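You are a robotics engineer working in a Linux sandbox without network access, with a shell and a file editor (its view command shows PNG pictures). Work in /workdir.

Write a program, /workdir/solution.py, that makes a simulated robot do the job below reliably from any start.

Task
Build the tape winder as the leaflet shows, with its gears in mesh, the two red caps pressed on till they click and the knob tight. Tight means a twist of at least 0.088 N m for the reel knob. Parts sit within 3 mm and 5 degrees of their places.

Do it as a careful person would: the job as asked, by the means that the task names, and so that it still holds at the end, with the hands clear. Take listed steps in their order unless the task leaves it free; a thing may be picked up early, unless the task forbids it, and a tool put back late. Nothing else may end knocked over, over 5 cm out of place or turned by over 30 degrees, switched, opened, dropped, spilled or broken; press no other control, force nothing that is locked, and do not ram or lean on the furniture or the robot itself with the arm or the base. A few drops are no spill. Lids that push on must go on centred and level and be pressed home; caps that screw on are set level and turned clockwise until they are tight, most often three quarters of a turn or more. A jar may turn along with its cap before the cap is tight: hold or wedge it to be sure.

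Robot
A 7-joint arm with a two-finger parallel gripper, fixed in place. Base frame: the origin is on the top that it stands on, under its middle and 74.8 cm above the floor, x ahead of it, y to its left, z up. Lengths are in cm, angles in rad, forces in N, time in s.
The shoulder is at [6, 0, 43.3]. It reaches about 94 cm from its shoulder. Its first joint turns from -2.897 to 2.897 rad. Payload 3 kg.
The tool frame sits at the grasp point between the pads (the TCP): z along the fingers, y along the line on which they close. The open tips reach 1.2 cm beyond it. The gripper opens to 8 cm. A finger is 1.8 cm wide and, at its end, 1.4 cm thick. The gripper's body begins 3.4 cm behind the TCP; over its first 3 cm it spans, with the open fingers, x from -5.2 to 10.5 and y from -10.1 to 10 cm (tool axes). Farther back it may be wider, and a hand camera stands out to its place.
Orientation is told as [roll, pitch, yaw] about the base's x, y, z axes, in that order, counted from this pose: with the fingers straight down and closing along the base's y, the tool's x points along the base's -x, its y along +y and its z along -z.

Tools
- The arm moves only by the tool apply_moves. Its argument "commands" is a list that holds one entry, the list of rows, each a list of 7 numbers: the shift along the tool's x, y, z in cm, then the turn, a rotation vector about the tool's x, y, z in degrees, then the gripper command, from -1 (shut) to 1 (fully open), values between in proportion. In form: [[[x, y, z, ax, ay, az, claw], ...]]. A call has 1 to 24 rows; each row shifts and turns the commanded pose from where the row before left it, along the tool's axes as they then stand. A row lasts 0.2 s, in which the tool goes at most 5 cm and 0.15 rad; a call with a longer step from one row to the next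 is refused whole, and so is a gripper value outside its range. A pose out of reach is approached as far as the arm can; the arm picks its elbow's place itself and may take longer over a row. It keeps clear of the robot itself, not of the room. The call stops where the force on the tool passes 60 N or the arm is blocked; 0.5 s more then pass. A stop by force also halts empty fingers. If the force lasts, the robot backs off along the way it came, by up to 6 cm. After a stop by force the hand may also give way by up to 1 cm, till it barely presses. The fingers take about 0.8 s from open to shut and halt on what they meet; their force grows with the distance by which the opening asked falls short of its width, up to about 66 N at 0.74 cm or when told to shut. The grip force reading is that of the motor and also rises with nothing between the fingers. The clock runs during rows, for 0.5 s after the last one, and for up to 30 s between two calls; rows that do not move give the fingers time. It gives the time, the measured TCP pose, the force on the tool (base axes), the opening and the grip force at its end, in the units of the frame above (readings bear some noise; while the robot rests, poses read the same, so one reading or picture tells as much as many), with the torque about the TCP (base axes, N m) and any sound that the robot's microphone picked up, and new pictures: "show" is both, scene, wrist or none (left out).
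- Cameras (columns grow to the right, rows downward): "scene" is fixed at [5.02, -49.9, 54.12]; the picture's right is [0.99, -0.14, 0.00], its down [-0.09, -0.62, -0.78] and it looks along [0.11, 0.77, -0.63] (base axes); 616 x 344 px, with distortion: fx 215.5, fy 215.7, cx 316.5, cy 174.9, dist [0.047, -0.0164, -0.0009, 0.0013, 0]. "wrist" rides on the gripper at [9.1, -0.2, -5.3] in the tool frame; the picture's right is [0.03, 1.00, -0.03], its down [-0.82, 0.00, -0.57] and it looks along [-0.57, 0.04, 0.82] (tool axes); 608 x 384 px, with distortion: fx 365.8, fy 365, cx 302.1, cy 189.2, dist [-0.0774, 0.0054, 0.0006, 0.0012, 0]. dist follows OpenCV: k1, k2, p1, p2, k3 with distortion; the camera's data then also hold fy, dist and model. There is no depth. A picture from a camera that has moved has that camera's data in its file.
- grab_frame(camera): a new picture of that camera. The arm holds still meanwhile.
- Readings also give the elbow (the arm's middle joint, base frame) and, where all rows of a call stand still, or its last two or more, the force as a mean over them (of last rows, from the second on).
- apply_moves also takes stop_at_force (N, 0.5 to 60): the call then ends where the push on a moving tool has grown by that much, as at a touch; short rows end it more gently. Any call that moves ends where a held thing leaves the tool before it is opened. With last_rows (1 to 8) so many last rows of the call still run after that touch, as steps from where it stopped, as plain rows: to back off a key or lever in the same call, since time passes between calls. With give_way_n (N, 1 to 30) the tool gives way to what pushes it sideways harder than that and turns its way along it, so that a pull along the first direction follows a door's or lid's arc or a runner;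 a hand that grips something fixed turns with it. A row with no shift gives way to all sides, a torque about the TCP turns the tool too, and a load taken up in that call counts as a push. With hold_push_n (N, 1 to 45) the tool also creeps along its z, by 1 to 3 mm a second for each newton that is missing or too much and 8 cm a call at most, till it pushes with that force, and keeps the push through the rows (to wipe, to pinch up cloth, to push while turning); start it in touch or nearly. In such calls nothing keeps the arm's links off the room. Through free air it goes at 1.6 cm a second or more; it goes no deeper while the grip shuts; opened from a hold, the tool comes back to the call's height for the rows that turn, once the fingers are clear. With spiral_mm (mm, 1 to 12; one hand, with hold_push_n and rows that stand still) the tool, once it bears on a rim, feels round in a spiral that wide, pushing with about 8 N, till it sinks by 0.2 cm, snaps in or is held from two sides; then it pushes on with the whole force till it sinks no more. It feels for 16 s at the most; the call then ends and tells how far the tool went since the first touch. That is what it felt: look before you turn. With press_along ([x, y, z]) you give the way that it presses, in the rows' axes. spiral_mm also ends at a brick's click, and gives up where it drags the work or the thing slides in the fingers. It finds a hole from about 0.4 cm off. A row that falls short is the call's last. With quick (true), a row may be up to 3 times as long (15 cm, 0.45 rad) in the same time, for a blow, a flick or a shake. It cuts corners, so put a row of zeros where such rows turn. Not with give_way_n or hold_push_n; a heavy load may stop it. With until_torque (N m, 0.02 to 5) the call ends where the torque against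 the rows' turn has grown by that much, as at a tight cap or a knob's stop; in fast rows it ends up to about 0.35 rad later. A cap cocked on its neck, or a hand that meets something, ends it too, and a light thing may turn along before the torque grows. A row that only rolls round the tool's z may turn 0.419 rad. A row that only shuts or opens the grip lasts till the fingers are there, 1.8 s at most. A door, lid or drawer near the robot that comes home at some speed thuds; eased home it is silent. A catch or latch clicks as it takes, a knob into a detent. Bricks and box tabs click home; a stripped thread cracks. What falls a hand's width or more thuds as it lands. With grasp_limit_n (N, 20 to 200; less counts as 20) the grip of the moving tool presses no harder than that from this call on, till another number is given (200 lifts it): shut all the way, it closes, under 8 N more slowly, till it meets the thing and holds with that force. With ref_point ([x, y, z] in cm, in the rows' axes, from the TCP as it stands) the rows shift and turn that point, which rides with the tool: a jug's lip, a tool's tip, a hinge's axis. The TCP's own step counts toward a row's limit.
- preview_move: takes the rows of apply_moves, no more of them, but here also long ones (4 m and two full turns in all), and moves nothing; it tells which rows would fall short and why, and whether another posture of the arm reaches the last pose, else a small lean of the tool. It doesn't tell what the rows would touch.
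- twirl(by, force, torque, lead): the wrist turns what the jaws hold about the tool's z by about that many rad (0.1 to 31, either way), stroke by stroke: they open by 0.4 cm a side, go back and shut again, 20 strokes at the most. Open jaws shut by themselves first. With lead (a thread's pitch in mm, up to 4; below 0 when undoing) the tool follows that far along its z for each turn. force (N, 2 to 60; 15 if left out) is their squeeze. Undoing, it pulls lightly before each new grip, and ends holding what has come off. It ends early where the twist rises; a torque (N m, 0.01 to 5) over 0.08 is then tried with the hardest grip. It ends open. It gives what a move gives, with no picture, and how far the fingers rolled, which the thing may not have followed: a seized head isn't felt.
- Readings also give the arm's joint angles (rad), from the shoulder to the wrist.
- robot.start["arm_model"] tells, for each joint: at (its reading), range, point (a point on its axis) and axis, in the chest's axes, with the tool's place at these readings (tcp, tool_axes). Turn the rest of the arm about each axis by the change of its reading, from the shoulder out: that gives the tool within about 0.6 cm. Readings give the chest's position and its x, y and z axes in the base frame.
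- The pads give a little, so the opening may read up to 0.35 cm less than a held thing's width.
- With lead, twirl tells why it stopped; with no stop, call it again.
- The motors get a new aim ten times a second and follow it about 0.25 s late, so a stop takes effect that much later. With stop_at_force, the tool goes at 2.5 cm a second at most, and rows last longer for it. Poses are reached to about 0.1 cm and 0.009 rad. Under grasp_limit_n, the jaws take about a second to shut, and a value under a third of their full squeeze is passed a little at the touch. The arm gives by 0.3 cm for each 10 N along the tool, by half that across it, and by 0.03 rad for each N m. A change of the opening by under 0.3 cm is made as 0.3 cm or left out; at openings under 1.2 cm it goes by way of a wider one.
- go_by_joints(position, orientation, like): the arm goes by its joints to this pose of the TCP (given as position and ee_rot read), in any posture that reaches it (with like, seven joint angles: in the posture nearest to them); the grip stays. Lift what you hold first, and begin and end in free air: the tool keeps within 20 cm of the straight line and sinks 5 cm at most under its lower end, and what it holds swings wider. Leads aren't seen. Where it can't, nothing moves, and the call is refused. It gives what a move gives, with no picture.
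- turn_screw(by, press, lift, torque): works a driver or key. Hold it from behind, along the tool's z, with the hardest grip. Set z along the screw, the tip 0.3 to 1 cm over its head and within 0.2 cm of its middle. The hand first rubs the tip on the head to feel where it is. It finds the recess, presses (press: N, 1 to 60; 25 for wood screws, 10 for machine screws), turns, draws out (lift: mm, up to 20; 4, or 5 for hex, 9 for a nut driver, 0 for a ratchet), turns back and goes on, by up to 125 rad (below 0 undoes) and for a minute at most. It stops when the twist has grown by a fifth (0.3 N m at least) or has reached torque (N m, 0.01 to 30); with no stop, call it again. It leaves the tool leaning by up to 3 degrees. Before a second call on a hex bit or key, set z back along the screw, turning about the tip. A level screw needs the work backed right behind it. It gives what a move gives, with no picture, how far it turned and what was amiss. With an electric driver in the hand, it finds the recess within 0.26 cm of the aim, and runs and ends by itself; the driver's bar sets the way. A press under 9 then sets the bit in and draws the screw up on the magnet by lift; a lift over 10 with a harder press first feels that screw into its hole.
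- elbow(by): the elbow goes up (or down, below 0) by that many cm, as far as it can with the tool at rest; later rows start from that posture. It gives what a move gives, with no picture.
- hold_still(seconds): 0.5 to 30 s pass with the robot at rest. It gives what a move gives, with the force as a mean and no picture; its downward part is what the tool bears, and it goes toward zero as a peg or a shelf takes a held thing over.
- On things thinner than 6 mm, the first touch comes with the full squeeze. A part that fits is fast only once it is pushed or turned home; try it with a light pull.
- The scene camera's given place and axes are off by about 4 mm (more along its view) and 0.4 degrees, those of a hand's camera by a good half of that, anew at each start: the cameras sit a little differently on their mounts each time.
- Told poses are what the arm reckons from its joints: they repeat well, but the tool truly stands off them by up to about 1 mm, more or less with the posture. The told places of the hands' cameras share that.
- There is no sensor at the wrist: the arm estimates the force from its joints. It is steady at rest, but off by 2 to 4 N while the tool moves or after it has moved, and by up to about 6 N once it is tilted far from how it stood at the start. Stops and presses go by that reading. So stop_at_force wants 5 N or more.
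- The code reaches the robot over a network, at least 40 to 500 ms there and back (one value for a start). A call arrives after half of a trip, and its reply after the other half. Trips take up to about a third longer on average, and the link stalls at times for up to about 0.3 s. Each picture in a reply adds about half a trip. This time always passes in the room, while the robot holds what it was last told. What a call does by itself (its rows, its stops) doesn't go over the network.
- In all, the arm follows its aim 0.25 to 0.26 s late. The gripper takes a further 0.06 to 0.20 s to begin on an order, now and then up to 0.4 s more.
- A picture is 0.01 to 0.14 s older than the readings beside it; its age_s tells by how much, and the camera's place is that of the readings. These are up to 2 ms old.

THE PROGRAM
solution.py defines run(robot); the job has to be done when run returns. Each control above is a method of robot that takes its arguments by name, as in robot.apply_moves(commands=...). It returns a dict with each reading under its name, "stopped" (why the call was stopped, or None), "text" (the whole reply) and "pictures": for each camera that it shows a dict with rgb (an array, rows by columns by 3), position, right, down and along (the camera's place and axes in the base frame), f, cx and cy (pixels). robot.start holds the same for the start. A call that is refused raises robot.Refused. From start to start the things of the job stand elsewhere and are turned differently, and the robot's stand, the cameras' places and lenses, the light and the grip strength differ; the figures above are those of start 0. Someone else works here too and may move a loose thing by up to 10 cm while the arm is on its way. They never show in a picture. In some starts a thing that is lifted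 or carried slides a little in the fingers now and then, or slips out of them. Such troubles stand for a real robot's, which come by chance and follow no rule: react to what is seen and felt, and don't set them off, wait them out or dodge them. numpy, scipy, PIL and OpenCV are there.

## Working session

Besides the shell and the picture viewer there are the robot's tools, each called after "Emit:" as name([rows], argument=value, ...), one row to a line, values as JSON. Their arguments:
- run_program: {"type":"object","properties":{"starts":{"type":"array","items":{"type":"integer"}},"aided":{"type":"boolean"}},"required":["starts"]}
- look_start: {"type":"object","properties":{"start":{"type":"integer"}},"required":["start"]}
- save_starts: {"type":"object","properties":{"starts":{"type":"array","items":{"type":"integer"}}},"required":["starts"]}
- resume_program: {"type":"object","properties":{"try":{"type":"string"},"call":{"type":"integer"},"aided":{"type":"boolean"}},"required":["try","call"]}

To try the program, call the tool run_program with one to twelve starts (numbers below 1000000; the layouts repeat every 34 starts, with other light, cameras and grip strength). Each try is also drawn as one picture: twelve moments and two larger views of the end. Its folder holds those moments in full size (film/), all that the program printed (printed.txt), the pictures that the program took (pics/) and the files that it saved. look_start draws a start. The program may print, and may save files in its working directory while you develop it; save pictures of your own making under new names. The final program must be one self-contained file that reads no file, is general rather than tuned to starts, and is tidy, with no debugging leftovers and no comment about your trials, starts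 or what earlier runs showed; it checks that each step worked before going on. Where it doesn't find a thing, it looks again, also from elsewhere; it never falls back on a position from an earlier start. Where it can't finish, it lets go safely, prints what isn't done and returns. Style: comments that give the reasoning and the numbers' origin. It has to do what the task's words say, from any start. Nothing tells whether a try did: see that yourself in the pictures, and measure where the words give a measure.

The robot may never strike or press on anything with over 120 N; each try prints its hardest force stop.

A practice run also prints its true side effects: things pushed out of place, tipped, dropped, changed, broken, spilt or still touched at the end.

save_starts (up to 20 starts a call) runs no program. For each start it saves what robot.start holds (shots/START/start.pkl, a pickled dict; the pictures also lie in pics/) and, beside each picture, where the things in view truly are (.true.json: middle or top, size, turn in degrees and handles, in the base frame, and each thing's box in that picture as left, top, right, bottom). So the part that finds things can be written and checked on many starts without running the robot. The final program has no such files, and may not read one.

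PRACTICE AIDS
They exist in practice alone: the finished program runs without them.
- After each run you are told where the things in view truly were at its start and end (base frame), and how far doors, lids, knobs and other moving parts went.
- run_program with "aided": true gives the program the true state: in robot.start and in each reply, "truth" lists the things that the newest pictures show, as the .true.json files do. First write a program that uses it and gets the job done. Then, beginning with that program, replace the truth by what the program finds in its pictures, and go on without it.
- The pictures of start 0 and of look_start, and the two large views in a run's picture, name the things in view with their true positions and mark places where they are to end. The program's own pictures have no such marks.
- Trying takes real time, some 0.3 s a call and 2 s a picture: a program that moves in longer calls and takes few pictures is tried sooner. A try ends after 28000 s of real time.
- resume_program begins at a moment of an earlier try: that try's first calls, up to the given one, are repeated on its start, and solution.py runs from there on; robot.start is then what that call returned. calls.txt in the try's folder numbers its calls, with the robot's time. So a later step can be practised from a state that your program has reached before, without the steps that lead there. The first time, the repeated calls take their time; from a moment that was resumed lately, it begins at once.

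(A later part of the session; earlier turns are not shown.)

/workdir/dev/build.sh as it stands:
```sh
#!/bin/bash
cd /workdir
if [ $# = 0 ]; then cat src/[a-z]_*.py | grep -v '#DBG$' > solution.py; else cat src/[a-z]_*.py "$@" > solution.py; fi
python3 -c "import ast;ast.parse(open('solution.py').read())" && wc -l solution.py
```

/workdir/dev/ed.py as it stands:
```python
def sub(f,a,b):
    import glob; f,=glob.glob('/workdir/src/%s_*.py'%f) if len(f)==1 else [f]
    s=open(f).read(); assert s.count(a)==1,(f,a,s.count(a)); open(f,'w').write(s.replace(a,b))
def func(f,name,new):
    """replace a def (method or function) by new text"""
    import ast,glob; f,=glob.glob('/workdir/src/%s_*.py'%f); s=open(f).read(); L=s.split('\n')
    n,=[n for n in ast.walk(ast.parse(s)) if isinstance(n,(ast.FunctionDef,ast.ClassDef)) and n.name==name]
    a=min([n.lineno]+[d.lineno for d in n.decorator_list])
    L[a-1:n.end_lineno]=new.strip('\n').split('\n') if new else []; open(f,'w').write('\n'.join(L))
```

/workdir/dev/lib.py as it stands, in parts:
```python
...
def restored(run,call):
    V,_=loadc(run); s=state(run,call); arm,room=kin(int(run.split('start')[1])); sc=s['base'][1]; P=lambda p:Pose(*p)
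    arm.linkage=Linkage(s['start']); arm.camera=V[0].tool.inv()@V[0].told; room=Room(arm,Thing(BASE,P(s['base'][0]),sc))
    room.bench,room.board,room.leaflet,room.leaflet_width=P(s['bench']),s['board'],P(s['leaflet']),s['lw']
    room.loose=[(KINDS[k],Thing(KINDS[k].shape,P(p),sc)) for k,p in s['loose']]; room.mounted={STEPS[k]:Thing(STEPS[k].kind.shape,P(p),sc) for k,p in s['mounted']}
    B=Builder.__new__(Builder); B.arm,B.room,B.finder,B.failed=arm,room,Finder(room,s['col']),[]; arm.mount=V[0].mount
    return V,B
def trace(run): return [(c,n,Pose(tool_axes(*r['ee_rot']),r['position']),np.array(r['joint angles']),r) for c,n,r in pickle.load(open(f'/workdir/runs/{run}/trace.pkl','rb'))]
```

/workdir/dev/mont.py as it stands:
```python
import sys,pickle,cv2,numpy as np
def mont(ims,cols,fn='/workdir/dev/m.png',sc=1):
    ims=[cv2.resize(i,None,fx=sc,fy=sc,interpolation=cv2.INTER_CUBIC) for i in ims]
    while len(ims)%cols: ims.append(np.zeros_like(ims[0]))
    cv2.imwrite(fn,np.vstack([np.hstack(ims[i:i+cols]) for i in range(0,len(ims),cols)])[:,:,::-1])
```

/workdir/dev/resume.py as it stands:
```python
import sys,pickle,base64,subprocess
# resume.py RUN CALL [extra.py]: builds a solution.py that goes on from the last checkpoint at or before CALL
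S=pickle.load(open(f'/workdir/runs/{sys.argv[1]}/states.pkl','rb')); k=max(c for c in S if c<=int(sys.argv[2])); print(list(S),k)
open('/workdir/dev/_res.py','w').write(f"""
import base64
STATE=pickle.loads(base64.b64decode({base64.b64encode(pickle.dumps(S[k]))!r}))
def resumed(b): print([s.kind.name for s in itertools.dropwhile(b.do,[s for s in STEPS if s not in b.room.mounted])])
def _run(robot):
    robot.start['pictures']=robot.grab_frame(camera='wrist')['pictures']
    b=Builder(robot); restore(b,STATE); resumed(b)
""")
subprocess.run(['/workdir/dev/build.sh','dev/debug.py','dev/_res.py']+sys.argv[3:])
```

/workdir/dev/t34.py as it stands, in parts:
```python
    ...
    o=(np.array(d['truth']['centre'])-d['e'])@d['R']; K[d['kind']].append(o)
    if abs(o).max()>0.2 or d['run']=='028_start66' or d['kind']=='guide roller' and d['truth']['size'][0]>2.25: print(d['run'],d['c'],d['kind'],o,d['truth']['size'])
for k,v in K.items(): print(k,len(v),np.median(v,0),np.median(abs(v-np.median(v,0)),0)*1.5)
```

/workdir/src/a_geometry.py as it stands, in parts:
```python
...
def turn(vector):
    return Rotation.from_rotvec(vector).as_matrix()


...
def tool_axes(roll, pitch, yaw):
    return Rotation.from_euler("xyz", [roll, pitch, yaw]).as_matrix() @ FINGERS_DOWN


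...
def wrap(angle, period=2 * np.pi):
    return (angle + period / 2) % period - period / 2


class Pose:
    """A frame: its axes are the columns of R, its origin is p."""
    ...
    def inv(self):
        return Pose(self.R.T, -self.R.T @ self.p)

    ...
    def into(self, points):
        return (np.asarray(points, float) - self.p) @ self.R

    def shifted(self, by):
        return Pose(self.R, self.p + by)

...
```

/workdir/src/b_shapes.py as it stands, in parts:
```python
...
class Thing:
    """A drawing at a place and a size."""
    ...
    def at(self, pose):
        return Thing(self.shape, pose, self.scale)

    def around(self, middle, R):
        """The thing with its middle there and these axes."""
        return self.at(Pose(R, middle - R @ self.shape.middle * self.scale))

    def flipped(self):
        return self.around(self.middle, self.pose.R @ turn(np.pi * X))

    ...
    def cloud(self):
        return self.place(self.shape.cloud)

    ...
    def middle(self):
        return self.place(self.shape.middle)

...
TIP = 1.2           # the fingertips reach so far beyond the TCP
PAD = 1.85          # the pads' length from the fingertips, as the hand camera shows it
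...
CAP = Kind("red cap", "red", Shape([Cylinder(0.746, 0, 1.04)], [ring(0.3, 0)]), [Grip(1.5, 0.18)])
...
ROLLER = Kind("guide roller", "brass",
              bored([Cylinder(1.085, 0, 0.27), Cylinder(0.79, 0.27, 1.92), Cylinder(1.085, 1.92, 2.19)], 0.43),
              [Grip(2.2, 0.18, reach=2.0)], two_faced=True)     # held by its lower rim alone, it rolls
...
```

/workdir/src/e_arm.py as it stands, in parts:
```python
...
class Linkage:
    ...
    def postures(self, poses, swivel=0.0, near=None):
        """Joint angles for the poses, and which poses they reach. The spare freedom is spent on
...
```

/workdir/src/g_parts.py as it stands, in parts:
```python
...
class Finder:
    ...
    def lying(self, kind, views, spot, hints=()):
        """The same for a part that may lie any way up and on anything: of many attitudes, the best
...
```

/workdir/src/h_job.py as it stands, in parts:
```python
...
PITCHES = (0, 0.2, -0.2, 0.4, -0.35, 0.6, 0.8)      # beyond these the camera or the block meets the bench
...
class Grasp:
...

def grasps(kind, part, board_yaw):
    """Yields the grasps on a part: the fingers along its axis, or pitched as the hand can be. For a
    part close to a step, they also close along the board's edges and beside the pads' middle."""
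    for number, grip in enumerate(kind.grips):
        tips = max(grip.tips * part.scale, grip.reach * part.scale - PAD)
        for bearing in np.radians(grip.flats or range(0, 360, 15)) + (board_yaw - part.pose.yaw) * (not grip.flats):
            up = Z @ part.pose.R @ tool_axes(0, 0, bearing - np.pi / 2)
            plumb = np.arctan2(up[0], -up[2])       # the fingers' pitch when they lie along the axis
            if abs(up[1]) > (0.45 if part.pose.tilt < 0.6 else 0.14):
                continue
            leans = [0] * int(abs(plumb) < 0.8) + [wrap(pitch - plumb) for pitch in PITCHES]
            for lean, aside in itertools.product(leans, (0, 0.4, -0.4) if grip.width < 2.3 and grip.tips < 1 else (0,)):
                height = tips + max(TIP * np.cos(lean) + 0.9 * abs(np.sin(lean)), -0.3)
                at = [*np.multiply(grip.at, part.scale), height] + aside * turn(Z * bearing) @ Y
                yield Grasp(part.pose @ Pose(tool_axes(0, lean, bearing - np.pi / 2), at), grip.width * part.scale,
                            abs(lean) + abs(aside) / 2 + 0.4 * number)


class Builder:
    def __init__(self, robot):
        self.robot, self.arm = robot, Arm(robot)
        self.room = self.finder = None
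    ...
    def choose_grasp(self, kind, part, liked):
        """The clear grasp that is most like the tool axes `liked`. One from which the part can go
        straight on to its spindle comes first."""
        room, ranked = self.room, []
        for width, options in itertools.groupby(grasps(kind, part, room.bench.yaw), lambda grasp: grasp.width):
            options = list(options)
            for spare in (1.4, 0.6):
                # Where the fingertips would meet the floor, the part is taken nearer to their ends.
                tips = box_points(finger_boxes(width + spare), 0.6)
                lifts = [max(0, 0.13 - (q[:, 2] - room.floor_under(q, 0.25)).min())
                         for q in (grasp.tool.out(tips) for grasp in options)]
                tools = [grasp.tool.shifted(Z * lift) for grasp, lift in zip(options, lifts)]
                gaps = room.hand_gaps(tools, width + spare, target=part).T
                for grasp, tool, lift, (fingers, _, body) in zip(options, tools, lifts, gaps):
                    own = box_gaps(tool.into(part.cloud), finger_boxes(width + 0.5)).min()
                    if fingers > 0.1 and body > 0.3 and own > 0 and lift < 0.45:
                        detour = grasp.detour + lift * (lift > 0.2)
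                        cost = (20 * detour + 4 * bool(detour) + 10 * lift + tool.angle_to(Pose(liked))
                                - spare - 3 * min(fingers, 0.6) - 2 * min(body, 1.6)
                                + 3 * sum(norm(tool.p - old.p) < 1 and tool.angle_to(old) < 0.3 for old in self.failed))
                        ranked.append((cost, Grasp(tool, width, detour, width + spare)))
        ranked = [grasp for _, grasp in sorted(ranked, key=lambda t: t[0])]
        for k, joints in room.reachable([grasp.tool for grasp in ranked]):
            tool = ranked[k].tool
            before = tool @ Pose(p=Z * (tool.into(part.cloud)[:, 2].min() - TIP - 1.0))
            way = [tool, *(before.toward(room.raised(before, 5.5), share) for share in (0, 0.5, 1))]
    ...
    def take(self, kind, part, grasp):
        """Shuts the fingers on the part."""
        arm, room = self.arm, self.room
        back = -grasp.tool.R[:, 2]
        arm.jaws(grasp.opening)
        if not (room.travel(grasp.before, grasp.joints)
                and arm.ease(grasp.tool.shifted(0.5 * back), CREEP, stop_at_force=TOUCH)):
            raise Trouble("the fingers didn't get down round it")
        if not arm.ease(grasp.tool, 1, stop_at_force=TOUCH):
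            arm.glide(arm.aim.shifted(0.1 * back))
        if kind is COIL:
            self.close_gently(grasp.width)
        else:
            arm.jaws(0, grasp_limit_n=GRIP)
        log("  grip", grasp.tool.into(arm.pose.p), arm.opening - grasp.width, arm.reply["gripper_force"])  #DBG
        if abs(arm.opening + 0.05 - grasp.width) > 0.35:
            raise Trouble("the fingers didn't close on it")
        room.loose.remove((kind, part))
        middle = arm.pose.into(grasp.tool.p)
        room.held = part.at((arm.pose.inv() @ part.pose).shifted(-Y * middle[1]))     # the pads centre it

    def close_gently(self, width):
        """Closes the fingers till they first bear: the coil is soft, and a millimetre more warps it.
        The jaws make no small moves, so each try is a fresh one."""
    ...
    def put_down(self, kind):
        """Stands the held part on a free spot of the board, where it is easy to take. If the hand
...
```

```bash
cd /workdir/dev && cat > e7.py <<'EOF'
from ed import *
sub('h','''                    if fingers > 0.1 and body > 0.3 and own > 0 and lift < 0.45:
                        detour = grasp.detour + lift * (lift > 0.2)
''','''                    # Across a part's axis the pads have more to spare than along it.
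                    if fingers > 0.1 and body > 0.3 and own > 0 and lift < 0.45 + 0.42 * np.sin(part.pose.tilt) ** 2:
                        detour = grasp.detour + lift * (lift > 0.2) * abs(part.pose.R[2, 2])
''')
EOF
python3 e7.py; cat > t36.py <<'EOF'
from lib import *
for run,c,mid in (('028_start57',212,[69.46,20.18,1.79]),('028_start57',249,[66.06,7.52,1.76]),('028_start57',323,[62.35,7.32,1.77]),('028_start66',422,[36.88,-55.02,1.9]),('028_start66',443,[20.74,-54.76,1.85])):
    V,B=restored(run,c); room,arm=B.room,B.arm; views=[v for v in V if v.tag<=c][-2:]
    room.loose=[x for x in room.loose if x[0] is not ROLLER]
    r,part=B.finder.lying(ROLLER,views,np.array(mid))
    for kind in (ROLLER,CAP):
        T={c:(P,q,r) for c,n,P,q,r in trace(run)}; c0=max(k for k in T if k<=c); arm.aim=arm.pose=T[c0][0]; arm.joints=T[c0][1]
        p=Thing(kind.shape,part.pose,part.scale); p=p.around(part.middle,part.pose.R); p=p.at(p.pose.shifted(Z*(part.cloud[:,2].min()-p.cloud[:,2].min())))
        loose=list(room.loose); room.loose.append((kind,p))
        try:
            g=B.choose_grasp(kind,p,arm.aim.R); print(run,c,kind.name,round(r,2),'detour',g.detour,'tilt',np.pi-g.tool.tilt,g.tool.into(p.middle))
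            room.loose.pop(); room.held=p.at(g.tool.inv()@p.pose); arm.aim=arm.pose=g.before; arm.joints=arm.linkage.postures([g.before],near=g.joints)[0][0]; arm.opening=g.width
            B.put_down(kind)
        except Trouble as t: print(run,c,kind.name,t)
        room.loose=loose; room.held=None
EOF
python3 t36.py
```

```text
028_start57 212 guide roller 0.52 detour 1.7673893024681542 tilt 0.07475350949688364 [-0.02  0.01  0.53]
  put down [66.7   7.11  2.13] 61.15690212883811
028_start57 212 red cap 0.52 detour 1.7688916354782456 tilt 0.07475350949688364 [0.56 0.04 0.84]
  put down [66.7   7.11  1.55] 61.15690212883811
028_start57 249 guide roller 0.46 detour 1.1690832566070457 tilt 0.6136676365738558 [-0.18  0.09  1.15]
  put down [64.4   8.76  2.12] 26.69418126166448
028_start57 249 red cap 0.46 detour 1.1700697375930356 tilt 0.6111785236182063 [ 0.18 -0.11  1.65]
  put down [64.4   8.76  1.44] 26.694671274627495
028_start57 323 guide roller 0.56 detour 1.3686462732394484 tilt 0.40104640461224594 [0.09 0.01 0.75]
  put down [60.45  8.11  2.19] 38.26858658906897
028_start57 323 red cap 0.56 detour 1.3696319497600347 tilt 0.40104640461224594 [0.49 0.01 1.29]
  put down [60.45  8.11  1.51] 38.26858658906897
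028_start66 422 guide roller the fingers can't get at it
028_start66 422 red cap the fingers can't get at it
028_start66 443 guide roller 0.63 detour 1.4167991152324848 tilt 0.35039926485728934 [-0.18 -0.    0.6 ]
  put down [ 20.04 -53.95   2.14] 21.016041231954212
028_start66 443 red cap 0.63 detour 1.4187188251583995 tilt 0.35039926485728934 [-0.54 -0.    1.13]
  put down [ 20.04 -53.95   1.43] 21.016041231954212
```

```bash
cd /workdir/dev && cat > e8.py <<'EOF'
from ed import *
func('h','grasps','''
def grasps(kind, part, board_yaw):
    """Yields the grasps on a part: the fingers along its axis, or pitched as the hand can be. For a
    part close to a step, they also close along the board's edges and beside the pads' middle."""
    upright = part.pose.tilt < 0.6
    faces = [part, part.flipped()] if kind.two_faced and not upright else [part]
    for (number, grip), face in itertools.product(enumerate(kind.grips), faces):
        tips = max(grip.tips * part.scale, grip.reach * part.scale - PAD)
        asides = (0, 0.4, -0.4) if upright and grip.width < 2.3 and grip.tips < 1 else (0,)
        for bearing in np.radians(grip.flats or range(0, 360, 15)) + (board_yaw - face.pose.yaw) * (not grip.flats):
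            up = Z @ face.pose.R @ tool_axes(0, 0, bearing - np.pi / 2)
            plumb = np.arctan2(up[0], -up[2])       # the fingers' pitch when they lie along the axis
            if abs(up[1]) > (0.45 if upright else 0.14):
                continue
            leans = [0] * int(abs(plumb) < 0.8) + [wrap(pitch - plumb) for pitch in PITCHES]
            for lean, aside in itertools.product(leans, asides):
                height = tips + max(TIP * np.cos(lean) + 0.9 * abs(np.sin(lean)), -0.3)
                at = [*np.multiply(grip.at, part.scale), height] + aside * turn(Z * bearing) @ Y
                yield Grasp(face.pose @ Pose(tool_axes(0, lean, bearing - np.pi / 2), at), grip.width * part.scale,
                            abs(lean) + abs(aside) / 2 + 0.4 * number)
''')
sub('h','''        room.held = part.at((arm.pose.inv() @ part.pose).shifted(-Y * middle[1]))     # the pads centre it
''','''        room.held = part.at((arm.pose.inv() @ part.pose).shifted(-Y * middle[1]))     # the pads centre it
        if kind.two_faced and room.held.pose.R[2, 2] > 0:
            room.held = room.held.flipped()
''')
EOF
python3 e8.py; python3 t36.py; cat > t37.py <<'EOF'
from lib import *
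V,B=restored('028_start66',422); views=[v for v in V if v.tag<=422][-2:]
cv2.imwrite('/tmp/a.png',np.hstack([v.rgb for v in views])[...,::-1])
EOF
python3 t37.py
```

```text
028_start57 212 guide roller 0.52 detour 1.226934287585756 tilt 0.3600870622205061 [-0.04  0.07  0.86]
  put down [68.67  7.43  1.89] 81.21024074829437
028_start57 212 red cap 0.52 detour 1.570246833396834 tilt 0.07475350949688364 [0.56 0.07 0.84]
  put down [66.7   7.11  1.55] 61.15690212883811
028_start57 249 guide roller 0.46 detour 0.7789233768944123 tilt 0.8003727443957409 [-0.09  0.02  0.88]
  put down [68.67  7.43  1.79] 86.85729166398878
028_start57 249 red cap the fingers can't get at it
028_start57 323 guide roller 0.56 detour 1.1697986415533366 tilt 0.40104640461224594 [0.09 0.02 0.75]
  put down [60.45  8.11  2.19] 38.26858658906897
028_start57 323 red cap 0.56 detour 1.5700508014622299 tilt 0.029765512956518414 [0.56 0.02 0.74]
  put down [62.43  8.44  1.54] 61.18689839430187
028_start66 422 guide roller the fingers can't get at it
028_start66 422 red cap the fingers can't get at it
028_start66 443 guide roller 0.63 detour 0.7771352405240988 tilt 0.8003678375371903 [0.   0.02 0.84]
  put down [ 22.18 -57.33   1.85] 86.9061342925793
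028_start66 443 red cap 0.63 detour 1.3699958236405172 tilt 0.20071809436878496 [-0.59 -0.01  0.94]
  put down [ 20.04 -53.95   1.5 ] 29.610408158916524
```

View /tmp/a.png

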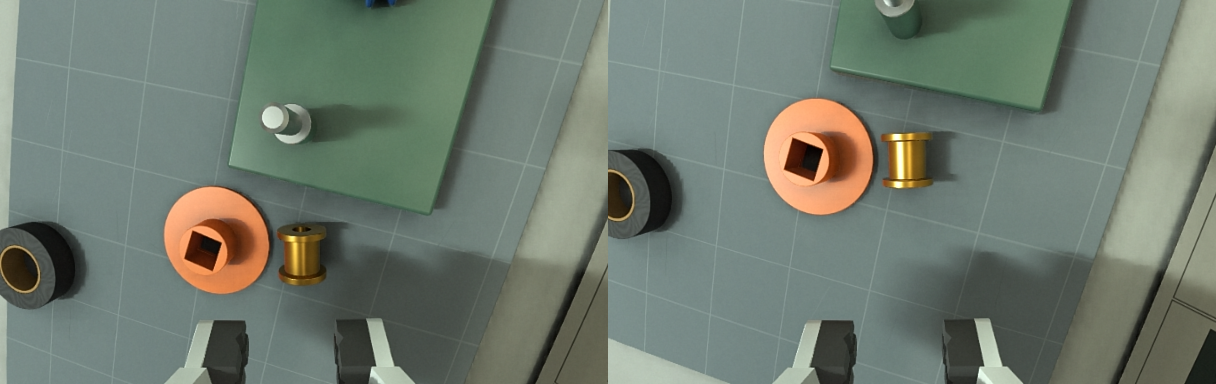

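```bash
cd /workdir/dev && cat > e9.py <<'EOF'
from ed import *
sub('h','''        for bearing in np.radians(grip.flats or range(0, 360, 15)) + (board_yaw - face.pose.yaw) * (not grip.flats):
''','''        first = board_yaw - face.pose.yaw if upright else np.arctan2(face.pose.R[2, 1], face.pose.R[2, 0])
        for bearing in np.radians(grip.flats) if grip.flats else first + np.radians(range(0, 360, 15)):
''')
sub('h','''            for spare in (1.4, 0.6):
                # Where the fingertips would meet the floor, the part is taken nearer to their ends.
''','''            for spare, clearance in ((1.4, 0.13), (0.6, 0.13), (0.6, 0.45)):
                # Where the fingertips would meet the floor, or a flange's disc 3 mm over it, the
                # part is taken nearer to their ends.
''')
sub('h','max(0, 0.13 - (q[:, 2]','max(0, clearance - (q[:, 2]')
sub('/workdir/dev/t36.py',"            B.put_down(kind)","            if kind.two_faced and room.held.pose.R[2,2]>0: room.held=room.held.flipped()\n            B.put_down(kind)")
EOF
python3 e9.py; time python3 t36.py
```

```text
028_start57 212 guide roller 0.52 detour 1.2259396445216229 tilt 0.3500000000000014 [-0.14  0.    0.59]
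  put down [68.35  9.41  2.07] 21.439727530780406
028_start57 212 red cap 0.52 detour 1.5694920900617 tilt 2.9802322387695312e-08 [0.56 0.   0.62]
  put down [66.7   7.11  1.55] 61.15744729697968
028_start57 249 guide roller 0.46 detour 0.7784661826008015 tilt 0.8000000000000003 [-0.03 -0.    0.81]
  put down [68.67  7.43  2.  ] 15.793299309981968
028_start57 249 red cap 0.46 detour 1.3698015747236394 tilt 0.20000000000000107 [ 0.61 -0.    0.94]
  put down [64.72  6.79  1.55] 49.615141663853514
028_start57 323 guide roller 0.56 detour 0.7753380859185591 tilt 0.8000000000000003 [-0.02 -0.    0.81]
  put down [64.72  6.79  2.  ] 15.68062529967782
028_start57 323 red cap 0.56 detour 1.370235976617677 tilt 0.20000000000000284 [ 0.6  -0.    0.95]
  put down [62.75  6.46  1.54] 49.727815674157675
028_start66 422 guide roller 0.57 detour 2.167274195890841 tilt 0.6000000000000001 [ 0.21 -0.    1.08]
  put down [ 23.25 -59.02   2.21] 27.920545333794532
028_start66 422 red cap the fingers can't get at it
028_start66 443 guide roller 0.63 detour 0.7767531996634638 tilt 0.7999999999999998 [0.07 0.   0.78]
  put down [ 20.04 -53.95   2.07] 15.744476588346751
028_start66 443 red cap 0.63 detour 1.2201067666609027 tilt 0.35000000000000053 [-0.56  0.    1.09]
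  put down [ 20.04 -53.95   1.43] 21.01607462894757
real	1m1.596s
user	1m0.812s
sys	0m0.852s
```

```bash
cd /workdir/dev && cat > e10.py <<'EOF'
from ed import *
sub('h','''                yield Grasp(face.pose @ Pose(tool_axes(0, lean, bearing - np.pi / 2), at), grip.width * part.scale,
                            abs(lean) + abs(aside) / 2 + 0.4 * number)
''','''                # To stand the part up, the hand can take back a lean from -0.5 to 0.8.
                yield Grasp(face.pose @ Pose(tool_axes(0, lean, bearing - np.pi / 2), at), grip.width * part.scale,
                            abs(lean) - np.clip(lean - 0.5, 0, 0.3) + abs(aside) / 2 + 0.4 * number)
''')
EOF
python3 e10.py; time python3 t36.py | grep -A1 "red cap"; python3 resume.py 028_start86 322
```

```text
028_start57 212 red cap 0.52 detour 1.2694920900617004 tilt 3.650024149592923e-08 [-0.56 -0.    0.62]
  put down [66.7   7.11  1.53] 41.1039244674009
--
028_start57 249 red cap 0.46 detour 1.0698015747236393 tilt 0.20000000000000107 [-0.61  0.    0.94]
  put down [64.4   8.76  1.47] 29.5616188342747
--
028_start57 323 red cap 0.56 detour 1.370235976617677 tilt 0.20000000000000284 [ 0.6  -0.    0.95]
  put down [62.75  6.46  1.54] 49.727815674157675
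--
028_start66 422 red cap the fingers can't get at it
028_start66 443 guide roller 0.63 detour 0.9185855448360655 tilt 0.35000000000000053 [-0.21 -0.    0.55]
--
028_start66 443 red cap 0.63 detour 0.9201067666609026 tilt 0.35000000000000053 [-0.56  0.    1.09]
  put down [ 20.04 -53.95   1.43] 21.01607462894757
1861 solution.py
[25, 40, 71, 100, 164, 198, 233, 242, 295, 322, 357, 386, 408, 436, 456, 484, 499, 527] 322
real	1m10.672s
user	1m9.631s
sys	0m0.997s
```

Emit:
resume_program(try="028_start86", call=322, aided=true)

```text
start 86: the program ran to its end; ended at 1394 s after 289 calls; force stops 0; side effects: none; picture: runs/030_start86/film.png
truly, at the start (base frame, cm): large gear middle [26.6, -6.0, 2.6], turned -32.0 degrees; idler gear middle [18.4, -26.6, 1.4], turned 83.0 degrees; reel gear middle [42.2, -38.6, 2.9], turned -106.0 degrees; crank middle [18.9, -8.6, 2.7], turned -179.0 degrees; lower flange middle [67.2, -35.3, 1.7], turned 79.0 degrees; label tape coil middle [57.3, -51.6, 1.5], turned -25.0 degrees; upper flange middle [49.3, -42.0, 1.5], turned 136.0 degrees; guide roller middle [48.7, -34.8, 2.0], turned -132.0 degrees; spindle cap middle [23.0, -15.1, 1.5], turned -176.0 degrees; spindle cap middle [33.7, -25.5, 1.5], turned -118.0 degrees; reel knob middle [25.1, -29.7, 1.6], turned 65.0 degrees; work board middle [38.5, -23.8, 0.4], turned -33.0 degrees; winder base middle [41.2, -19.8, 4.8], turned -33.0 degrees
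truly, at the end (base frame, cm): large gear middle [35.9, -16.3, 4.2], turned -33.0 degrees; idler gear middle [39.4, -18.6, 3.0], turned -79.0 degrees; reel gear middle [42.0, -20.4, 4.5], turned -125.0 degrees; crank middle [34.9, -15.6, 6.8], turned -33.0 degrees; lower flange middle [42.0, -20.4, 5.8], turned 55.0 degrees; label tape coil middle [42.0, -20.4, 6.0], turned -25.0 degrees; upper flange middle [42.0, -20.4, 7.4], turned 133.0 degrees; guide roller middle [46.8, -25.5, 5.9], turned -135.0 degrees; spindle cap middle [35.9, -16.3, 6.7], turned 167.0 degrees; spindle cap middle [39.4, -18.6, 4.2], turned -147.0 degrees; reel knob middle [42.0, -20.4, 8.9], turned -6.0 degrees; winder base middle [41.2, -19.8, 4.8], turned -34.0 degrees; work board middle [38.5, -23.9, 0.4], turned -33.0 degrees; leaflet middle [60.5, -5.9, 13.3], turned -31.0 degrees
[]
```

```bash
cd /workdir; W=130 dev/lg 030_start86 0 110 | grep -v " gear \| base \|press"; dev/build.sh dev/debug.py
```

```text
[1] crank
[8]   close 0.456 [18.87 -8.61  2.67] [ 0.01 -0.07  0.02] 0.872 detour 0.749
[14]   grip [ 0.05 -0.   -0.06] -0.107 35.800
[22]   put down [ 34.61 -29.8    2.73] 0.051
[28]   close 0.532 [ 34.62 -29.73   2.57] [ 0.01  0.06 -0.08] 0.105 detour 0.000
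[34]   grip [-0.05 -0.03  0.01] -0.090 36.100
[35]   mount gaps 0.721 1.514 3.097
[42]   held 0.478 [-0.06 -0.03 -0.02] [ 0.06 -0.66 -0.42] 2.680
[45]   over [ 0.01 -0.02  0.15]
[46]   down [0.04 0.08 0.03] [-1.2  0.2  1.6] 2.680 36.000
[54]   check 0.491 [0.01 0.03 0.09] 4.008
[54] red cap
[63]   close 0.609 [ 23.05 -15.1    1.46] [ 0.04 -0.05  0.04] 0.170 detour 0.201
[69]   grip [-0.    0.03 -0.06] -0.079 35.900
[77]   put down [ 34.58 -29.79   1.46] 0.264
[83]   close 0.833 [ 34.6  -29.76   1.43] [ 0.03  0.03 -0.  ] 0.271 detour 0.000
[89]   grip [-0.    0.02 -0.07] -0.109 35.900
[90]   mount gaps 0.173 2.519 0.050
[100]   held 0.341 [ 0.02  0.03 -0.03] [ 0.   -1.48  0.  ] 1.400
[103]   over [-0.04 -0.08  0.22]
[104]   down [0.02 0.03 0.23] [-0.6 -0.3  1.9] 1.400 36.100
1854 solution.py
```

Emit:
run_program(starts=[120,134,125,131,104,114,121,117,113,111,123,103])

```text
start 120: the program ran to its end; ended at 1092 s after 536 calls; force stops 0; side effects: none; picture: runs/031_start120/film.png
truly, at the start (base frame, cm): large gear middle [26.6, -6.0, 2.6], turned -32.0 degrees; idler gear middle [18.4, -26.7, 1.4], turned 83.0 degrees; reel gear middle [42.2, -38.6, 2.9], turned -106.0 degrees; crank middle [18.9, -8.6, 2.7], turned -179.0 degrees; lower flange middle [67.2, -35.3, 1.7], turned 79.0 degrees; label tape coil middle [57.3, -51.6, 1.5], turned -25.0 degrees; upper flange middle [49.3, -42.0, 1.5], turned 136.0 degrees; guide roller middle [48.7, -34.9, 2.0], turned -132.0 degrees; spindle cap middle [23.0, -15.1, 1.5], turned -176.0 degrees; spindle cap middle [33.7, -25.5, 1.5], turned -118.0 degrees; reel knob middle [25.0, -29.7, 1.6], turned 65.0 degrees; leaflet middle [60.5, -5.9, 13.3], turned -32.0 degrees; winder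 base middle [41.2, -19.8, 4.8], turned -33.0 degrees
truly, at the end (base frame, cm): large gear middle [35.8, -16.4, 4.2], turned -35.0 degrees; idler gear middle [39.3, -18.7, 3.0], turned -79.0 degrees; crank middle [34.8, -15.7, 6.8], turned -34.0 degrees; lower flange middle [41.9, -20.5, 5.8], turned 55.0 degrees; label tape coil middle [41.9, -20.5, 6.0], turned -26.0 degrees; upper flange middle [42.0, -20.5, 7.4], turned 135.0 degrees; guide roller middle [46.7, -25.6, 5.9], turned 176.0 degrees; spindle cap middle [35.9, -16.4, 6.7], turned 147.0 degrees; reel knob middle [41.9, -20.4, 8.9], turned -25.0 degrees; winder base middle [41.2, -19.9, 4.8], turned -34.0 degrees; work board middle [38.5, -23.9, 0.4], turned -34.0 degrees; leaflet middle [60.5, -5.9, 13.3], turned -32.0 degrees
guide roller: the fingers didn't close on it
The winder is built.

start 134: the program ran to its end; ended at 1092 s after 529 calls; force stops 0; side effects: none; picture: runs/031_start134/film.png
truly, at the start (base frame, cm): large gear middle [23.7, -28.3, 2.5], turned 122.0 degrees; idler gear middle [12.0, -50.9, 1.2], turned -127.0 degrees; reel gear middle [38.7, -72.9, 2.8], turned 93.0 degrees; crank middle [14.5, -25.1, 2.6], turned -28.0 degrees; lower flange middle [33.4, -58.5, 1.6], turned 115.0 degrees; label tape coil middle [26.3, -68.4, 1.4], turned 148.0 degrees; upper flange middle [49.0, -66.8, 1.4], turned -123.0 degrees; guide roller middle [21.9, -61.9, 1.9], turned 44.0 degrees; spindle cap middle [11.7, -38.1, 1.3], turned -118.0 degrees; spindle cap middle [18.1, -52.7, 1.3], turned -77.0 degrees; reel knob middle [19.8, -44.6, 1.4], turned -90.0 degrees; leaflet middle [52.8, -37.6, 12.8], turned -58.0 degrees; winder base middle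 [29.7, -43.2, 4.9], turned -58.0 degrees
truly, at the end (base frame, cm): large gear middle [26.1, -37.6, 4.2], turned -148.0 degrees; idler gear middle [28.4, -41.2, 2.9], turned 47.0 degrees; crank middle [25.4, -36.4, 6.9], turned -58.0 degrees; lower flange middle [30.1, -44.0, 5.9], turned 121.0 degrees; upper flange middle [30.2, -44.0, 7.5], turned -136.0 degrees; guide roller middle [32.6, -50.9, 5.9], turned 43.0 degrees; spindle cap middle [26.1, -37.5, 6.8], turned -103.0 degrees; spindle cap middle [28.4, -41.2, 4.2], turned -78.0 degrees; reel knob middle [30.2, -44.0, 9.1], turned -33.0 degrees; winder base middle [29.7, -43.2, 4.9], turned -58.0 degrees; work board middle [25.6, -45.8, 0.3], turned -58.0 degrees; leaflet middle [52.8, -37.6, 12.8], turned -58.0 degrees
large gear: it slipped out of the fingers
The winder is built.

start 125: the program ran to its end; ended at 1058 s after 547 calls; force stops 0; side effects: none; picture: runs/031_start125/film.png
truly, at the start (base frame, cm): large gear middle [38.1, 19.7, 2.4], turned -171.0 degrees; idler gear middle [28.3, 12.3, 1.2], turned -105.0 degrees; reel gear middle [70.0, 23.2, 2.7], turned -135.0 degrees; crank middle [47.6, -2.2, 2.5], turned -86.0 degrees; lower flange middle [81.1, 5.7, 1.6], turned 21.0 degrees; label tape coil middle [82.2, 34.3, 1.3], turned -71.0 degrees; upper flange middle [88.4, 18.6, 1.1], turned -152.0 degrees; guide roller middle [38.9, 9.5, 1.8], turned 141.0 degrees; spindle cap middle [40.5, -0.4, 1.3], turned 147.0 degrees; spindle cap middle [62.5, 4.8, 1.3], turned 153.0 degrees; reel knob middle [46.1, 9.6, 1.4], turned -122.0 degrees; work board middle [55.4, 14.5, 0.3], turned 9.0 degrees; winder base middle [54.6, 19.4, 4.7], turned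 9.0 degrees; leaflet middle [41.2, 38.6, 12.3], turned 8.0 degrees
truly, at the end (base frame, cm): large gear middle [48.5, 18.4, 4.1], turned 98.0 degrees; idler gear middle [52.5, 19.1, 2.8], turned 25.0 degrees; reel gear middle [55.6, 19.6, 4.4], turned -171.0 degrees; crank middle [47.3, 18.2, 6.6], turned 8.0 degrees; lower flange middle [55.6, 19.6, 5.6], turned 9.0 degrees; label tape coil middle [55.7, 19.7, 5.8], turned -65.0 degrees; upper flange middle [55.6, 19.6, 7.1], turned -117.0 degrees; guide roller middle [62.6, 19.1, 5.7], turned 111.0 degrees; spindle cap middle [48.5, 18.4, 6.5], turned 148.0 degrees; spindle cap middle [52.6, 19.1, 4.0], turned 137.0 degrees; reel knob middle [55.6, 19.6, 8.6], turned 0.0 degrees; winder base middle [54.7, 19.4, 4.7], turned 9.0 degrees; work board middle [55.5, 14.6, 0.3], turned 9.0 degrees; leaflet middle [41.2, 38.6, 12.3], turned 8.0 degrees
large gear: it no longer lies where it was seen
reel knob: it no longer lies where it was seen
reel knob: the fingers can't get at it
The winder is built.

start 131: the program ran to its end; ended at 1021 s after 476 calls; force stops 0; side effects: none; picture: runs/031_start131/film.png
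truly, at the start (base frame, cm): large gear middle [21.7, -22.8, 1.9], turned -110.0 degrees; idler gear middle [30.1, -7.5, 0.7], turned 138.0 degrees; reel gear middle [37.7, -35.4, 2.2], turned 6.0 degrees; crank middle [19.8, -6.5, 2.0], turned -62.0 degrees; lower flange middle [45.0, -39.8, 1.0], turned -68.0 degrees; label tape coil middle [60.5, -38.2, 0.8], turned -35.0 degrees; upper flange middle [68.4, -32.9, 0.8], turned 63.0 degrees; guide roller middle [63.6, -43.1, 1.3], turned 13.0 degrees; spindle cap middle [28.1, -25.7, 0.8], turned -11.0 degrees; spindle cap middle [44.5, -34.6, 0.8], turned 161.0 degrees; reel knob middle [35.5, -24.7, 0.9], turned -67.0 degrees; leaflet middle [57.8, -0.9, 12.9], turned -35.0 degrees; winder base middle [43.5, -17.4, 4.1], turned -35.0 degrees; work board middle [40.7, -21.3, -0.3], turned -35.0 degrees
truly, at the end (base frame, cm): large gear middle [38.3, -13.8, 3.5], turned -126.0 degrees; idler gear middle [41.7, -16.2, 2.3], turned -81.0 degrees; crank middle [37.3, -13.0, 6.1], turned -35.0 degrees; lower flange middle [44.2, -18.1, 5.1], turned -36.0 degrees; label tape coil middle [44.3, -18.1, 5.2], turned -50.0 degrees; upper flange middle [44.3, -18.0, 6.6], turned 33.0 degrees; guide roller middle [48.9, -23.3, 5.2], turned -2.0 degrees; spindle cap middle [38.3, -13.8, 6.0], turned -11.0 degrees; spindle cap middle [41.7, -16.2, 3.5], turned 175.0 degrees; reel knob middle [44.3, -18.0, 8.1], turned -145.0 degrees; winder base middle [43.5, -17.4, 4.1], turned -36.0 degrees; work board middle [40.7, -21.3, -0.3], turned -35.0 degrees; leaflet middle [57.8, -0.9, 12.9], turned -35.0 degrees
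large gear: it no longer lies where it was seen
The winder is built.

start 104: the program ran to its end; ended at 1198 s after 569 calls; force stops 0; side effects: none; picture: runs/031_start104/film.png
truly, at the start (base frame, cm): large gear middle [31.2, -5.7, 2.0], turned -136.0 degrees; idler gear middle [20.7, -22.9, 0.8], turned 60.0 degrees; reel gear middle [30.5, -33.3, 2.3], turned -120.0 degrees; crank middle [21.0, -8.8, 2.1], turned 175.0 degrees; lower flange middle [68.4, -28.0, 1.2], turned 116.0 degrees; label tape coil middle [49.2, -38.2, 1.0], turned 110.0 degrees; upper flange middle [62.7, -49.3, 0.7], turned 2.0 degrees; guide roller middle [54.1, -40.9, 1.4], turned -32.0 degrees; spindle cap middle [23.4, -27.4, 0.9], turned 37.0 degrees; spindle cap middle [37.2, -28.0, 0.9], turned -153.0 degrees; reel knob middle [40.5, -34.6, 1.0], turned 64.0 degrees; work board middle [40.0, -23.4, -0.1], turned -37.0 degrees; winder base middle [42.9, -19.6, 4.2], turned -37.0 degrees
truly, at the end (base frame, cm): large gear middle [38.0, -15.9, 3.6], turned 143.0 degrees; idler gear middle [41.2, -18.3, 2.4], turned -145.0 degrees; crank middle [37.0, -15.2, 6.1], turned -37.0 degrees; lower flange middle [43.6, -20.2, 5.2], turned 57.0 degrees; label tape coil middle [43.6, -20.2, 5.3], turned 62.0 degrees; upper flange middle [43.7, -20.2, 6.6], turned -17.0 degrees; guide roller middle [48.0, -25.4, 5.2], turned -49.0 degrees; spindle cap middle [38.0, -15.9, 6.0], turned 35.0 degrees; spindle cap middle [41.2, -18.3, 3.6], turned 150.0 degrees; reel knob middle [43.6, -20.2, 8.1], turned -3.0 degrees; winder base middle [42.9, -19.6, 4.2], turned -37.0 degrees; work board middle [40.0, -23.4, -0.1], turned -37.0 degrees; leaflet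 middle [64.7, -0.8, 12.1], turned -36.0 degrees
tape coil: it doesn't sit on its seat
The winder is built.

start 114: the program ran to its end; ended at 1540 s after 645 calls; force stops 0; side effects: none; picture: runs/031_start114/film.png
truly, at the start (base frame, cm): large gear middle [31.5, -10.6, 1.8], turned 132.0 degrees; idler gear middle [20.9, -22.8, 0.6], turned -153.0 degrees; reel gear middle [38.1, -52.5, 1.7], turned 125.0 degrees; crank middle [21.4, -6.3, 1.9], turned -91.0 degrees; lower flange middle [58.4, -42.9, 1.0], turned 159.0 degrees; label tape coil middle [55.6, -57.2, 0.5], turned 125.0 degrees; upper flange middle [33.3, -44.5, 0.8], turned -49.0 degrees; guide roller middle [21.0, -17.1, 1.2], turned -100.0 degrees; spindle cap middle [42.7, -47.0, 0.7], turned -110.0 degrees; spindle cap middle [29.5, -26.1, 0.7], turned 23.0 degrees; reel knob middle [34.1, -36.5, 0.8], turned -82.0 degrees; winder base middle [40.7, -24.9, 4.0], turned -48.0 degrees; work board middle [37.2, -28.1, -0.3], turned -48.0 degrees; leaflet middle [64.0, -9.0, 12.1], turned -52.0 degrees
truly, at the end (base frame, cm): large gear middle [36.6, -20.4, 3.4], turned -137.0 degrees; idler gear middle [39.3, -23.5, 2.2], turned 57.0 degrees; crank middle [35.7, -19.6, 5.9], turned -47.0 degrees; lower flange middle [41.3, -25.8, 5.0], turned 132.0 degrees; upper flange middle [41.3, -25.7, 6.5], turned -51.0 degrees; guide roller middle [44.6, -31.8, 5.1], turned -122.0 degrees; spindle cap middle [36.5, -20.4, 5.8], turned -126.0 degrees; spindle cap middle [39.3, -23.4, 3.4], turned -8.0 degrees; reel knob middle [41.3, -25.7, 8.0], turned 120.0 degrees; winder base middle [40.7, -25.0, 4.0], turned -48.0 degrees; work board middle [37.2, -28.2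, -0.3], turned -48.0 degrees; leaflet middle [64.0, -9.0, 12.1], turned -52.0 degrees
large gear: it slipped out of the fingers
large gear: the fingers can't get at it
large gear: it no longer lies where it was seen
The winder is built.

start 121: the program ran to its end; ended at 882 s after 502 calls; force stops 0; side effects: none; picture: runs/031_start121/film.png
truly, at the start (base frame, cm): large gear middle [21.3, 31.9, 2.0], turned -145.0 degrees; idler gear middle [41.9, 18.7, 0.6], turned 29.0 degrees; reel gear middle [51.4, 46.5, 2.3], turned 72.0 degrees; crank middle [14.5, 25.3, 2.1], turned -110.0 degrees; lower flange middle [58.4, 34.0, 1.2], turned 150.0 degrees; label tape coil middle [70.9, 44.6, 0.8], turned -116.0 degrees; upper flange middle [52.9, 62.0, 1.0], turned -25.0 degrees; guide roller middle [49.2, 28.1, 1.4], turned 59.0 degrees; spindle cap middle [34.4, 14.9, 0.9], turned 15.0 degrees; spindle cap middle [42.2, 23.4, 0.9], turned 138.0 degrees; reel knob middle [44.7, 32.7, 1.0], turned -15.0 degrees; work board middle [38.8, 34.9, -0.1], turned 35.0 degrees
truly, at the end (base frame, cm): large gear middle [31.3, 35.4, 3.5], turned 36.0 degrees; idler gear middle [34.5, 37.6, 2.4], turned 109.0 degrees; reel gear middle [37.0, 39.3, 3.8], turned 34.0 degrees; crank middle [30.3, 34.7, 6.0], turned 36.0 degrees; lower flange middle [37.0, 39.3, 5.1], turned 124.0 degrees; label tape coil middle [36.9, 39.3, 5.2], turned -123.0 degrees; upper flange middle [37.0, 39.3, 6.5], turned -34.0 degrees; guide roller middle [43.2, 41.7, 5.1], turned 45.0 degrees; spindle cap middle [31.3, 35.4, 5.9], turned 2.0 degrees; spindle cap middle [34.5, 37.6, 3.5], turned 122.0 degrees; reel knob middle [37.0, 39.3, 7.9], turned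 121.0 degrees; winder base middle [36.2, 38.8, 4.1], turned 35.0 degrees; work board middle [38.9, 34.9, -0.1], turned 35.0 degrees; leaflet middle [20.0, 55.6, 13.6], turned 36.0 degrees
The winder is built.

start 117: the program ran to its end; ended at 1037 s after 491 calls; force stops 0; side effects: none; picture: runs/031_start117/film.png
truly, at the start (base frame, cm): large gear middle [29.2, -10.1, 2.1], turned 139.0 degrees; idler gear middle [53.4, -37.0, 0.8], turned -109.0 degrees; reel gear middle [47.4, -46.7, 2.4], turned -55.0 degrees; crank middle [20.9, -13.4, 2.2], turned 105.0 degrees; lower flange middle [47.3, -58.1, 1.2], turned -3.0 degrees; label tape coil middle [57.9, -45.7, 1.0], turned -65.0 degrees; upper flange middle [69.5, -44.8, 1.0], turned 44.0 degrees; guide roller middle [18.3, -25.8, 1.5], turned 149.0 degrees; spindle cap middle [34.2, -44.9, 0.9], turned 161.0 degrees; spindle cap middle [26.4, -31.4, 0.9], turned 80.0 degrees; reel knob middle [31.1, -35.6, 1.0], turned 38.0 degrees; winder base middle [42.3, -28.2, 4.4], turned -49.0 degrees; leaflet middle [57.3, -12.3, 12.4], turned -50.0 degrees; work board middle [38.7, -31.4, -0.1], turned -49.0 degrees
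truly, at the end (base frame, cm): large gear middle [38.1, -23.4, 3.8], turned 132.0 degrees; idler gear middle [40.9, -26.5, 2.5], turned 86.0 degrees; crank middle [37.3, -22.4, 6.3], turned -48.0 degrees; lower flange middle [43.0, -28.9, 5.4], turned -48.0 degrees; label tape coil middle [43.1, -28.9, 5.5], turned -64.0 degrees; upper flange middle [43.0, -28.9, 6.9], turned 13.0 degrees; guide roller middle [46.4, -35.3, 5.4], turned 147.0 degrees; spindle cap middle [38.1, -23.3, 6.2], turned 146.0 degrees; spindle cap middle [40.9, -26.5, 3.7], turned 65.0 degrees; reel knob middle [43.0, -28.9, 8.4], turned 136.0 degrees; winder base middle [42.4, -28.2, 4.4], turned -49.0 degrees; work board middle [38.7, -31.4, -0.1], turned -49.0 degrees; leaflet middle [57.3, -12.3, 12.4], turned -50.0 degrees
tape coil: it has slipped between the fingers
The winder is built.

start 113: the program ran to its end; ended at 1143 s after 510 calls; force stops 0; side effects: none; picture: runs/031_start113/film.png
truly, at the start (base frame, cm): large gear middle [33.6, 8.6, 1.8], turned 141.0 degrees; idler gear middle [21.7, 14.3, 0.5], turned 87.0 degrees; reel gear middle [78.8, 6.1, 2.1], turned -72.0 degrees; crank middle [53.8, 0.7, 1.9], turned 150.0 degrees; lower flange middle [78.7, 29.8, 0.9], turned 150.0 degrees; label tape coil middle [80.7, 21.7, 0.7], turned -4.0 degrees; upper flange middle [64.7, 15.5, 0.7], turned 137.0 degrees; guide roller middle [70.0, 5.0, 1.2], turned -101.0 degrees; spindle cap middle [66.3, 4.7, 0.7], turned -177.0 degrees; spindle cap middle [43.6, -1.1, 0.7], turned 58.0 degrees; reel knob middle [54.0, 5.9, 0.8], turned -165.0 degrees; winder base middle [49.0, 16.6, 4.1], turned 10.0 degrees; work board middle [49.8,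 12.0, -0.4], turned 10.0 degrees; leaflet middle [41.9, 38.1, 13.1], turned 12.0 degrees
truly, at the end (base frame, cm): large gear middle [42.7, 15.4, 3.5], turned 99.0 degrees; idler gear middle [46.8, 16.2, 2.2], turned -125.0 degrees; reel gear middle [50.0, 16.7, 3.8], turned -79.0 degrees; crank middle [41.4, 15.2, 6.0], turned 9.0 degrees; lower flange middle [50.0, 16.7, 5.1], turned 101.0 degrees; label tape coil middle [50.0, 16.7, 5.2], turned -24.0 degrees; upper flange middle [50.0, 16.7, 6.6], turned 106.0 degrees; guide roller middle [57.1, 16.3, 5.1], turned -113.0 degrees; spindle cap middle [42.7, 15.4, 5.9], turned 168.0 degrees; spindle cap middle [46.8, 16.1, 3.4], turned 58.0 degrees; reel knob middle [49.9, 16.7, 8.1], turned -174.0 degrees; winder base middle [49.0, 16.5, 4.1], turned 10.0 degrees; work board middle [49.8, 12.0, -0.4], turned 10.0 degrees; leaflet middle [41.9, 38.1, 13.1], turned 12.0 degrees
The winder is built.

start 111: the program ran to its end; ended at 972 s after 381 calls; force stops 0; side effects: none; picture: runs/031_start111/film.png
truly, at the start (base frame, cm): large gear middle [22.2, -18.8, 2.0], turned 44.0 degrees; idler gear middle [14.7, -41.2, 0.9], turned 158.0 degrees; reel gear middle [12.9, -35.5, 2.3], turned 152.0 degrees; crank middle [16.0, -19.9, 2.1], turned 13.0 degrees; lower flange middle [55.7, -53.3, 1.2], turned 117.0 degrees; label tape coil middle [51.6, -60.4, 0.2], turned -64.0 degrees; upper flange middle [32.8, -59.9, 1.0], turned 165.0 degrees; guide roller middle [9.9, -32.2, 1.5], turned -78.0 degrees; spindle cap middle [18.0, -48.8, 0.1], turned -30.0 degrees; spindle cap middle [17.6, -38.0, 1.0], turned -40.0 degrees; reel knob middle [28.9, -44.9, 1.1], turned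 -70.0 degrees; leaflet middle [52.4, -13.7, 12.5], turned -70.0 degrees; winder base middle [31.8, -32.7, 4.2], turned -53.0 degrees; work board middle [27.9, -35.7, 0.0], turned -53.0 degrees
truly, at the end (base frame, cm): large gear middle [28.2, -27.9, 3.6], turned -143.0 degrees; idler gear middle [30.6, -31.1, 2.4], turned 23.0 degrees; reel gear middle [32.4, -33.4, 3.9], turned 127.0 degrees; crank middle [12.0, -12.6, 2.1], turned -35.0 degrees; lower flange middle [55.7, -53.3, 1.2], turned 117.0 degrees; label tape coil middle [51.6, -60.4, 0.2], turned -64.0 degrees; upper flange middle [32.8, -59.9, 1.0], turned 165.0 degrees; guide roller middle [35.0, -39.5, 5.1], turned -64.0 degrees; spindle cap middle [18.0, -48.8, 0.1], turned -30.0 degrees; spindle cap middle [30.6, -31.0, 3.6], turned -40.0 degrees; reel knob middle [28.9, -44.9, 1.1], turned -70.0 degrees; winder base middle [31.8, -32.7, 4.2], turned -53.0 degrees; work board middle [27.9, -35.7, 0.0], turned -53.0 degrees; orange t-shirt middle [64.2, -73.4, 1.7], its own corners (two of the hem, then the upper outer ends) [[61.6, -78.3, -0.1], [64.1, -72.7, -0.3], [70.5, -76.4, -0.3], [53.7, -66.9, -0.3]], the middle of its top edge [65.7, -67.9, -0.3], 22% lying open; leaflet middle [52.4, -13.7, 12.5], turned -70.0 degrees
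crank: it no longer lies where it was seen
crank: the fingers can't get at it
crank: it is nowhere to be seen
crank: the fingers can't get at it
crank: it no longer lies where it was seen
crank: the fingers can't get at it
crank: it is nowhere to be seen
crank: the fingers can't get at it
crank: it is nowhere to be seen
Not mounted: crank, red cap, lower flange, tape coil, upper flange, reel knob

start 123: the program ran to its end; ended at 948 s after 507 calls; force stops 0; side effects: none; picture: runs/031_start123/film.png
truly, at the start (base frame, cm): large gear middle [27.7, -24.2, 2.2], turned 121.0 degrees; idler gear middle [20.6, -15.7, 1.0], turned 59.0 degrees; reel gear middle [48.2, -56.6, 2.5], turned 75.0 degrees; crank middle [14.5, -40.0, 2.3], turned -71.0 degrees; lower flange middle [27.8, -54.7, 1.4], turned 39.0 degrees; label tape coil middle [50.1, -68.5, 0.3], turned -177.0 degrees; upper flange middle [30.7, -66.1, 1.2], turned 18.0 degrees; guide roller middle [19.5, -24.0, 1.6], turned -74.0 degrees; spindle cap middle [17.2, -31.1, 1.1], turned 44.0 degrees; spindle cap middle [23.8, -41.3, 1.1], turned 111.0 degrees; reel knob middle [24.0, -48.8, 1.2], turned -54.0 degrees; leaflet middle [57.8, -28.5, 12.5], turned -51.0 degrees; winder base middle [33.4, -39.2, 4.4], turned -59.0 degrees; work board middle [29.2, -41.8, 0.1], turned -59.0 degrees
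truly, at the end (base frame, cm): large gear middle [30.1, -34.0, 3.8], turned 120.0 degrees; idler gear middle [32.2, -37.4, 2.6], turned -164.0 degrees; crank middle [29.5, -32.9, 6.3], turned -60.0 degrees; lower flange middle [33.9, -40.0, 5.4], turned 32.0 degrees; upper flange middle [33.8, -40.1, 6.9], turned 18.0 degrees; guide roller middle [35.9, -46.6, 5.4], turned -91.0 degrees; spindle cap middle [30.1, -34.0, 6.2], turned 43.0 degrees; spindle cap middle [32.2, -37.4, 3.8], turned 51.0 degrees; reel knob middle [33.8, -40.1, 8.3], turned 58.0 degrees; winder base middle [33.4, -39.3, 4.4], turned -59.0 degrees; work board middle [29.2, -41.8, 0.1], turned -59.0 degrees; leaflet middle [57.8, -28.5, 12.5], turned -51.0 degrees
The winder is built.

start 103: the program ran to its end; ended at 931 s after 453 calls; force stops 0; side effects: none; picture: runs/031_start103/film.png
truly, at the start (base frame, cm): large gear middle [24.6, 20.3, 2.2], turned 78.0 degrees; idler gear middle [40.0, -0.7, 1.0], turned -92.0 degrees; reel gear middle [76.2, 29.2, 2.5], turned 72.0 degrees; crank middle [34.5, 11.1, 2.3], turned 156.0 degrees; lower flange middle [83.2, 34.0, 1.3], turned 43.0 degrees; label tape coil middle [72.5, 10.0, 1.1], turned 134.0 degrees; upper flange middle [79.8, 11.5, 1.1], turned 22.0 degrees; guide roller middle [71.2, 17.5, 1.6], turned -33.0 degrees; spindle cap middle [38.3, 6.8, 1.1], turned 116.0 degrees; spindle cap middle [46.5, 11.9, 1.1], turned -58.0 degrees; reel knob middle [54.7, 8.0, 1.2], turned 129.0 degrees; leaflet middle [44.3, 45.3, 13.7], turned 6.0 degrees; winder base middle [52.9, 20.8, 4.4], turned 9.0 degrees; work board middle [53.6, 16.0, 0.0], turned 9.0 degrees
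truly, at the end (base frame, cm): large gear middle [46.7, 19.9, 3.8], turned -80.0 degrees; idler gear middle [50.8, 20.5, 2.6], turned 83.0 degrees; reel gear middle [53.9, 21.0, 4.1], turned 9.0 degrees; crank middle [45.5, 19.7, 6.3], turned 10.0 degrees; lower flange middle [53.9, 21.0, 5.4], turned 9.0 degrees; label tape coil middle [54.0, 21.0, 5.5], turned 118.0 degrees; upper flange middle [53.9, 21.0, 6.9], turned 7.0 degrees; guide roller middle [60.8, 20.4, 5.4], turned -64.0 degrees; spindle cap middle [46.7, 19.9, 6.2], turned 102.0 degrees; spindle cap middle [50.8, 20.5, 3.8], turned -119.0 degrees; reel knob middle [53.8, 21.0, 8.4], turned 74.0 degrees; winder base middle [52.9, 20.9, 4.4], turned 9.0 degrees; work board middle [53.6, 16.0, 0.0], turned 9.0 degrees; leaflet middle [44.3, 45.3, 13.7], turned 6.0 degrees
The winder is built.
```

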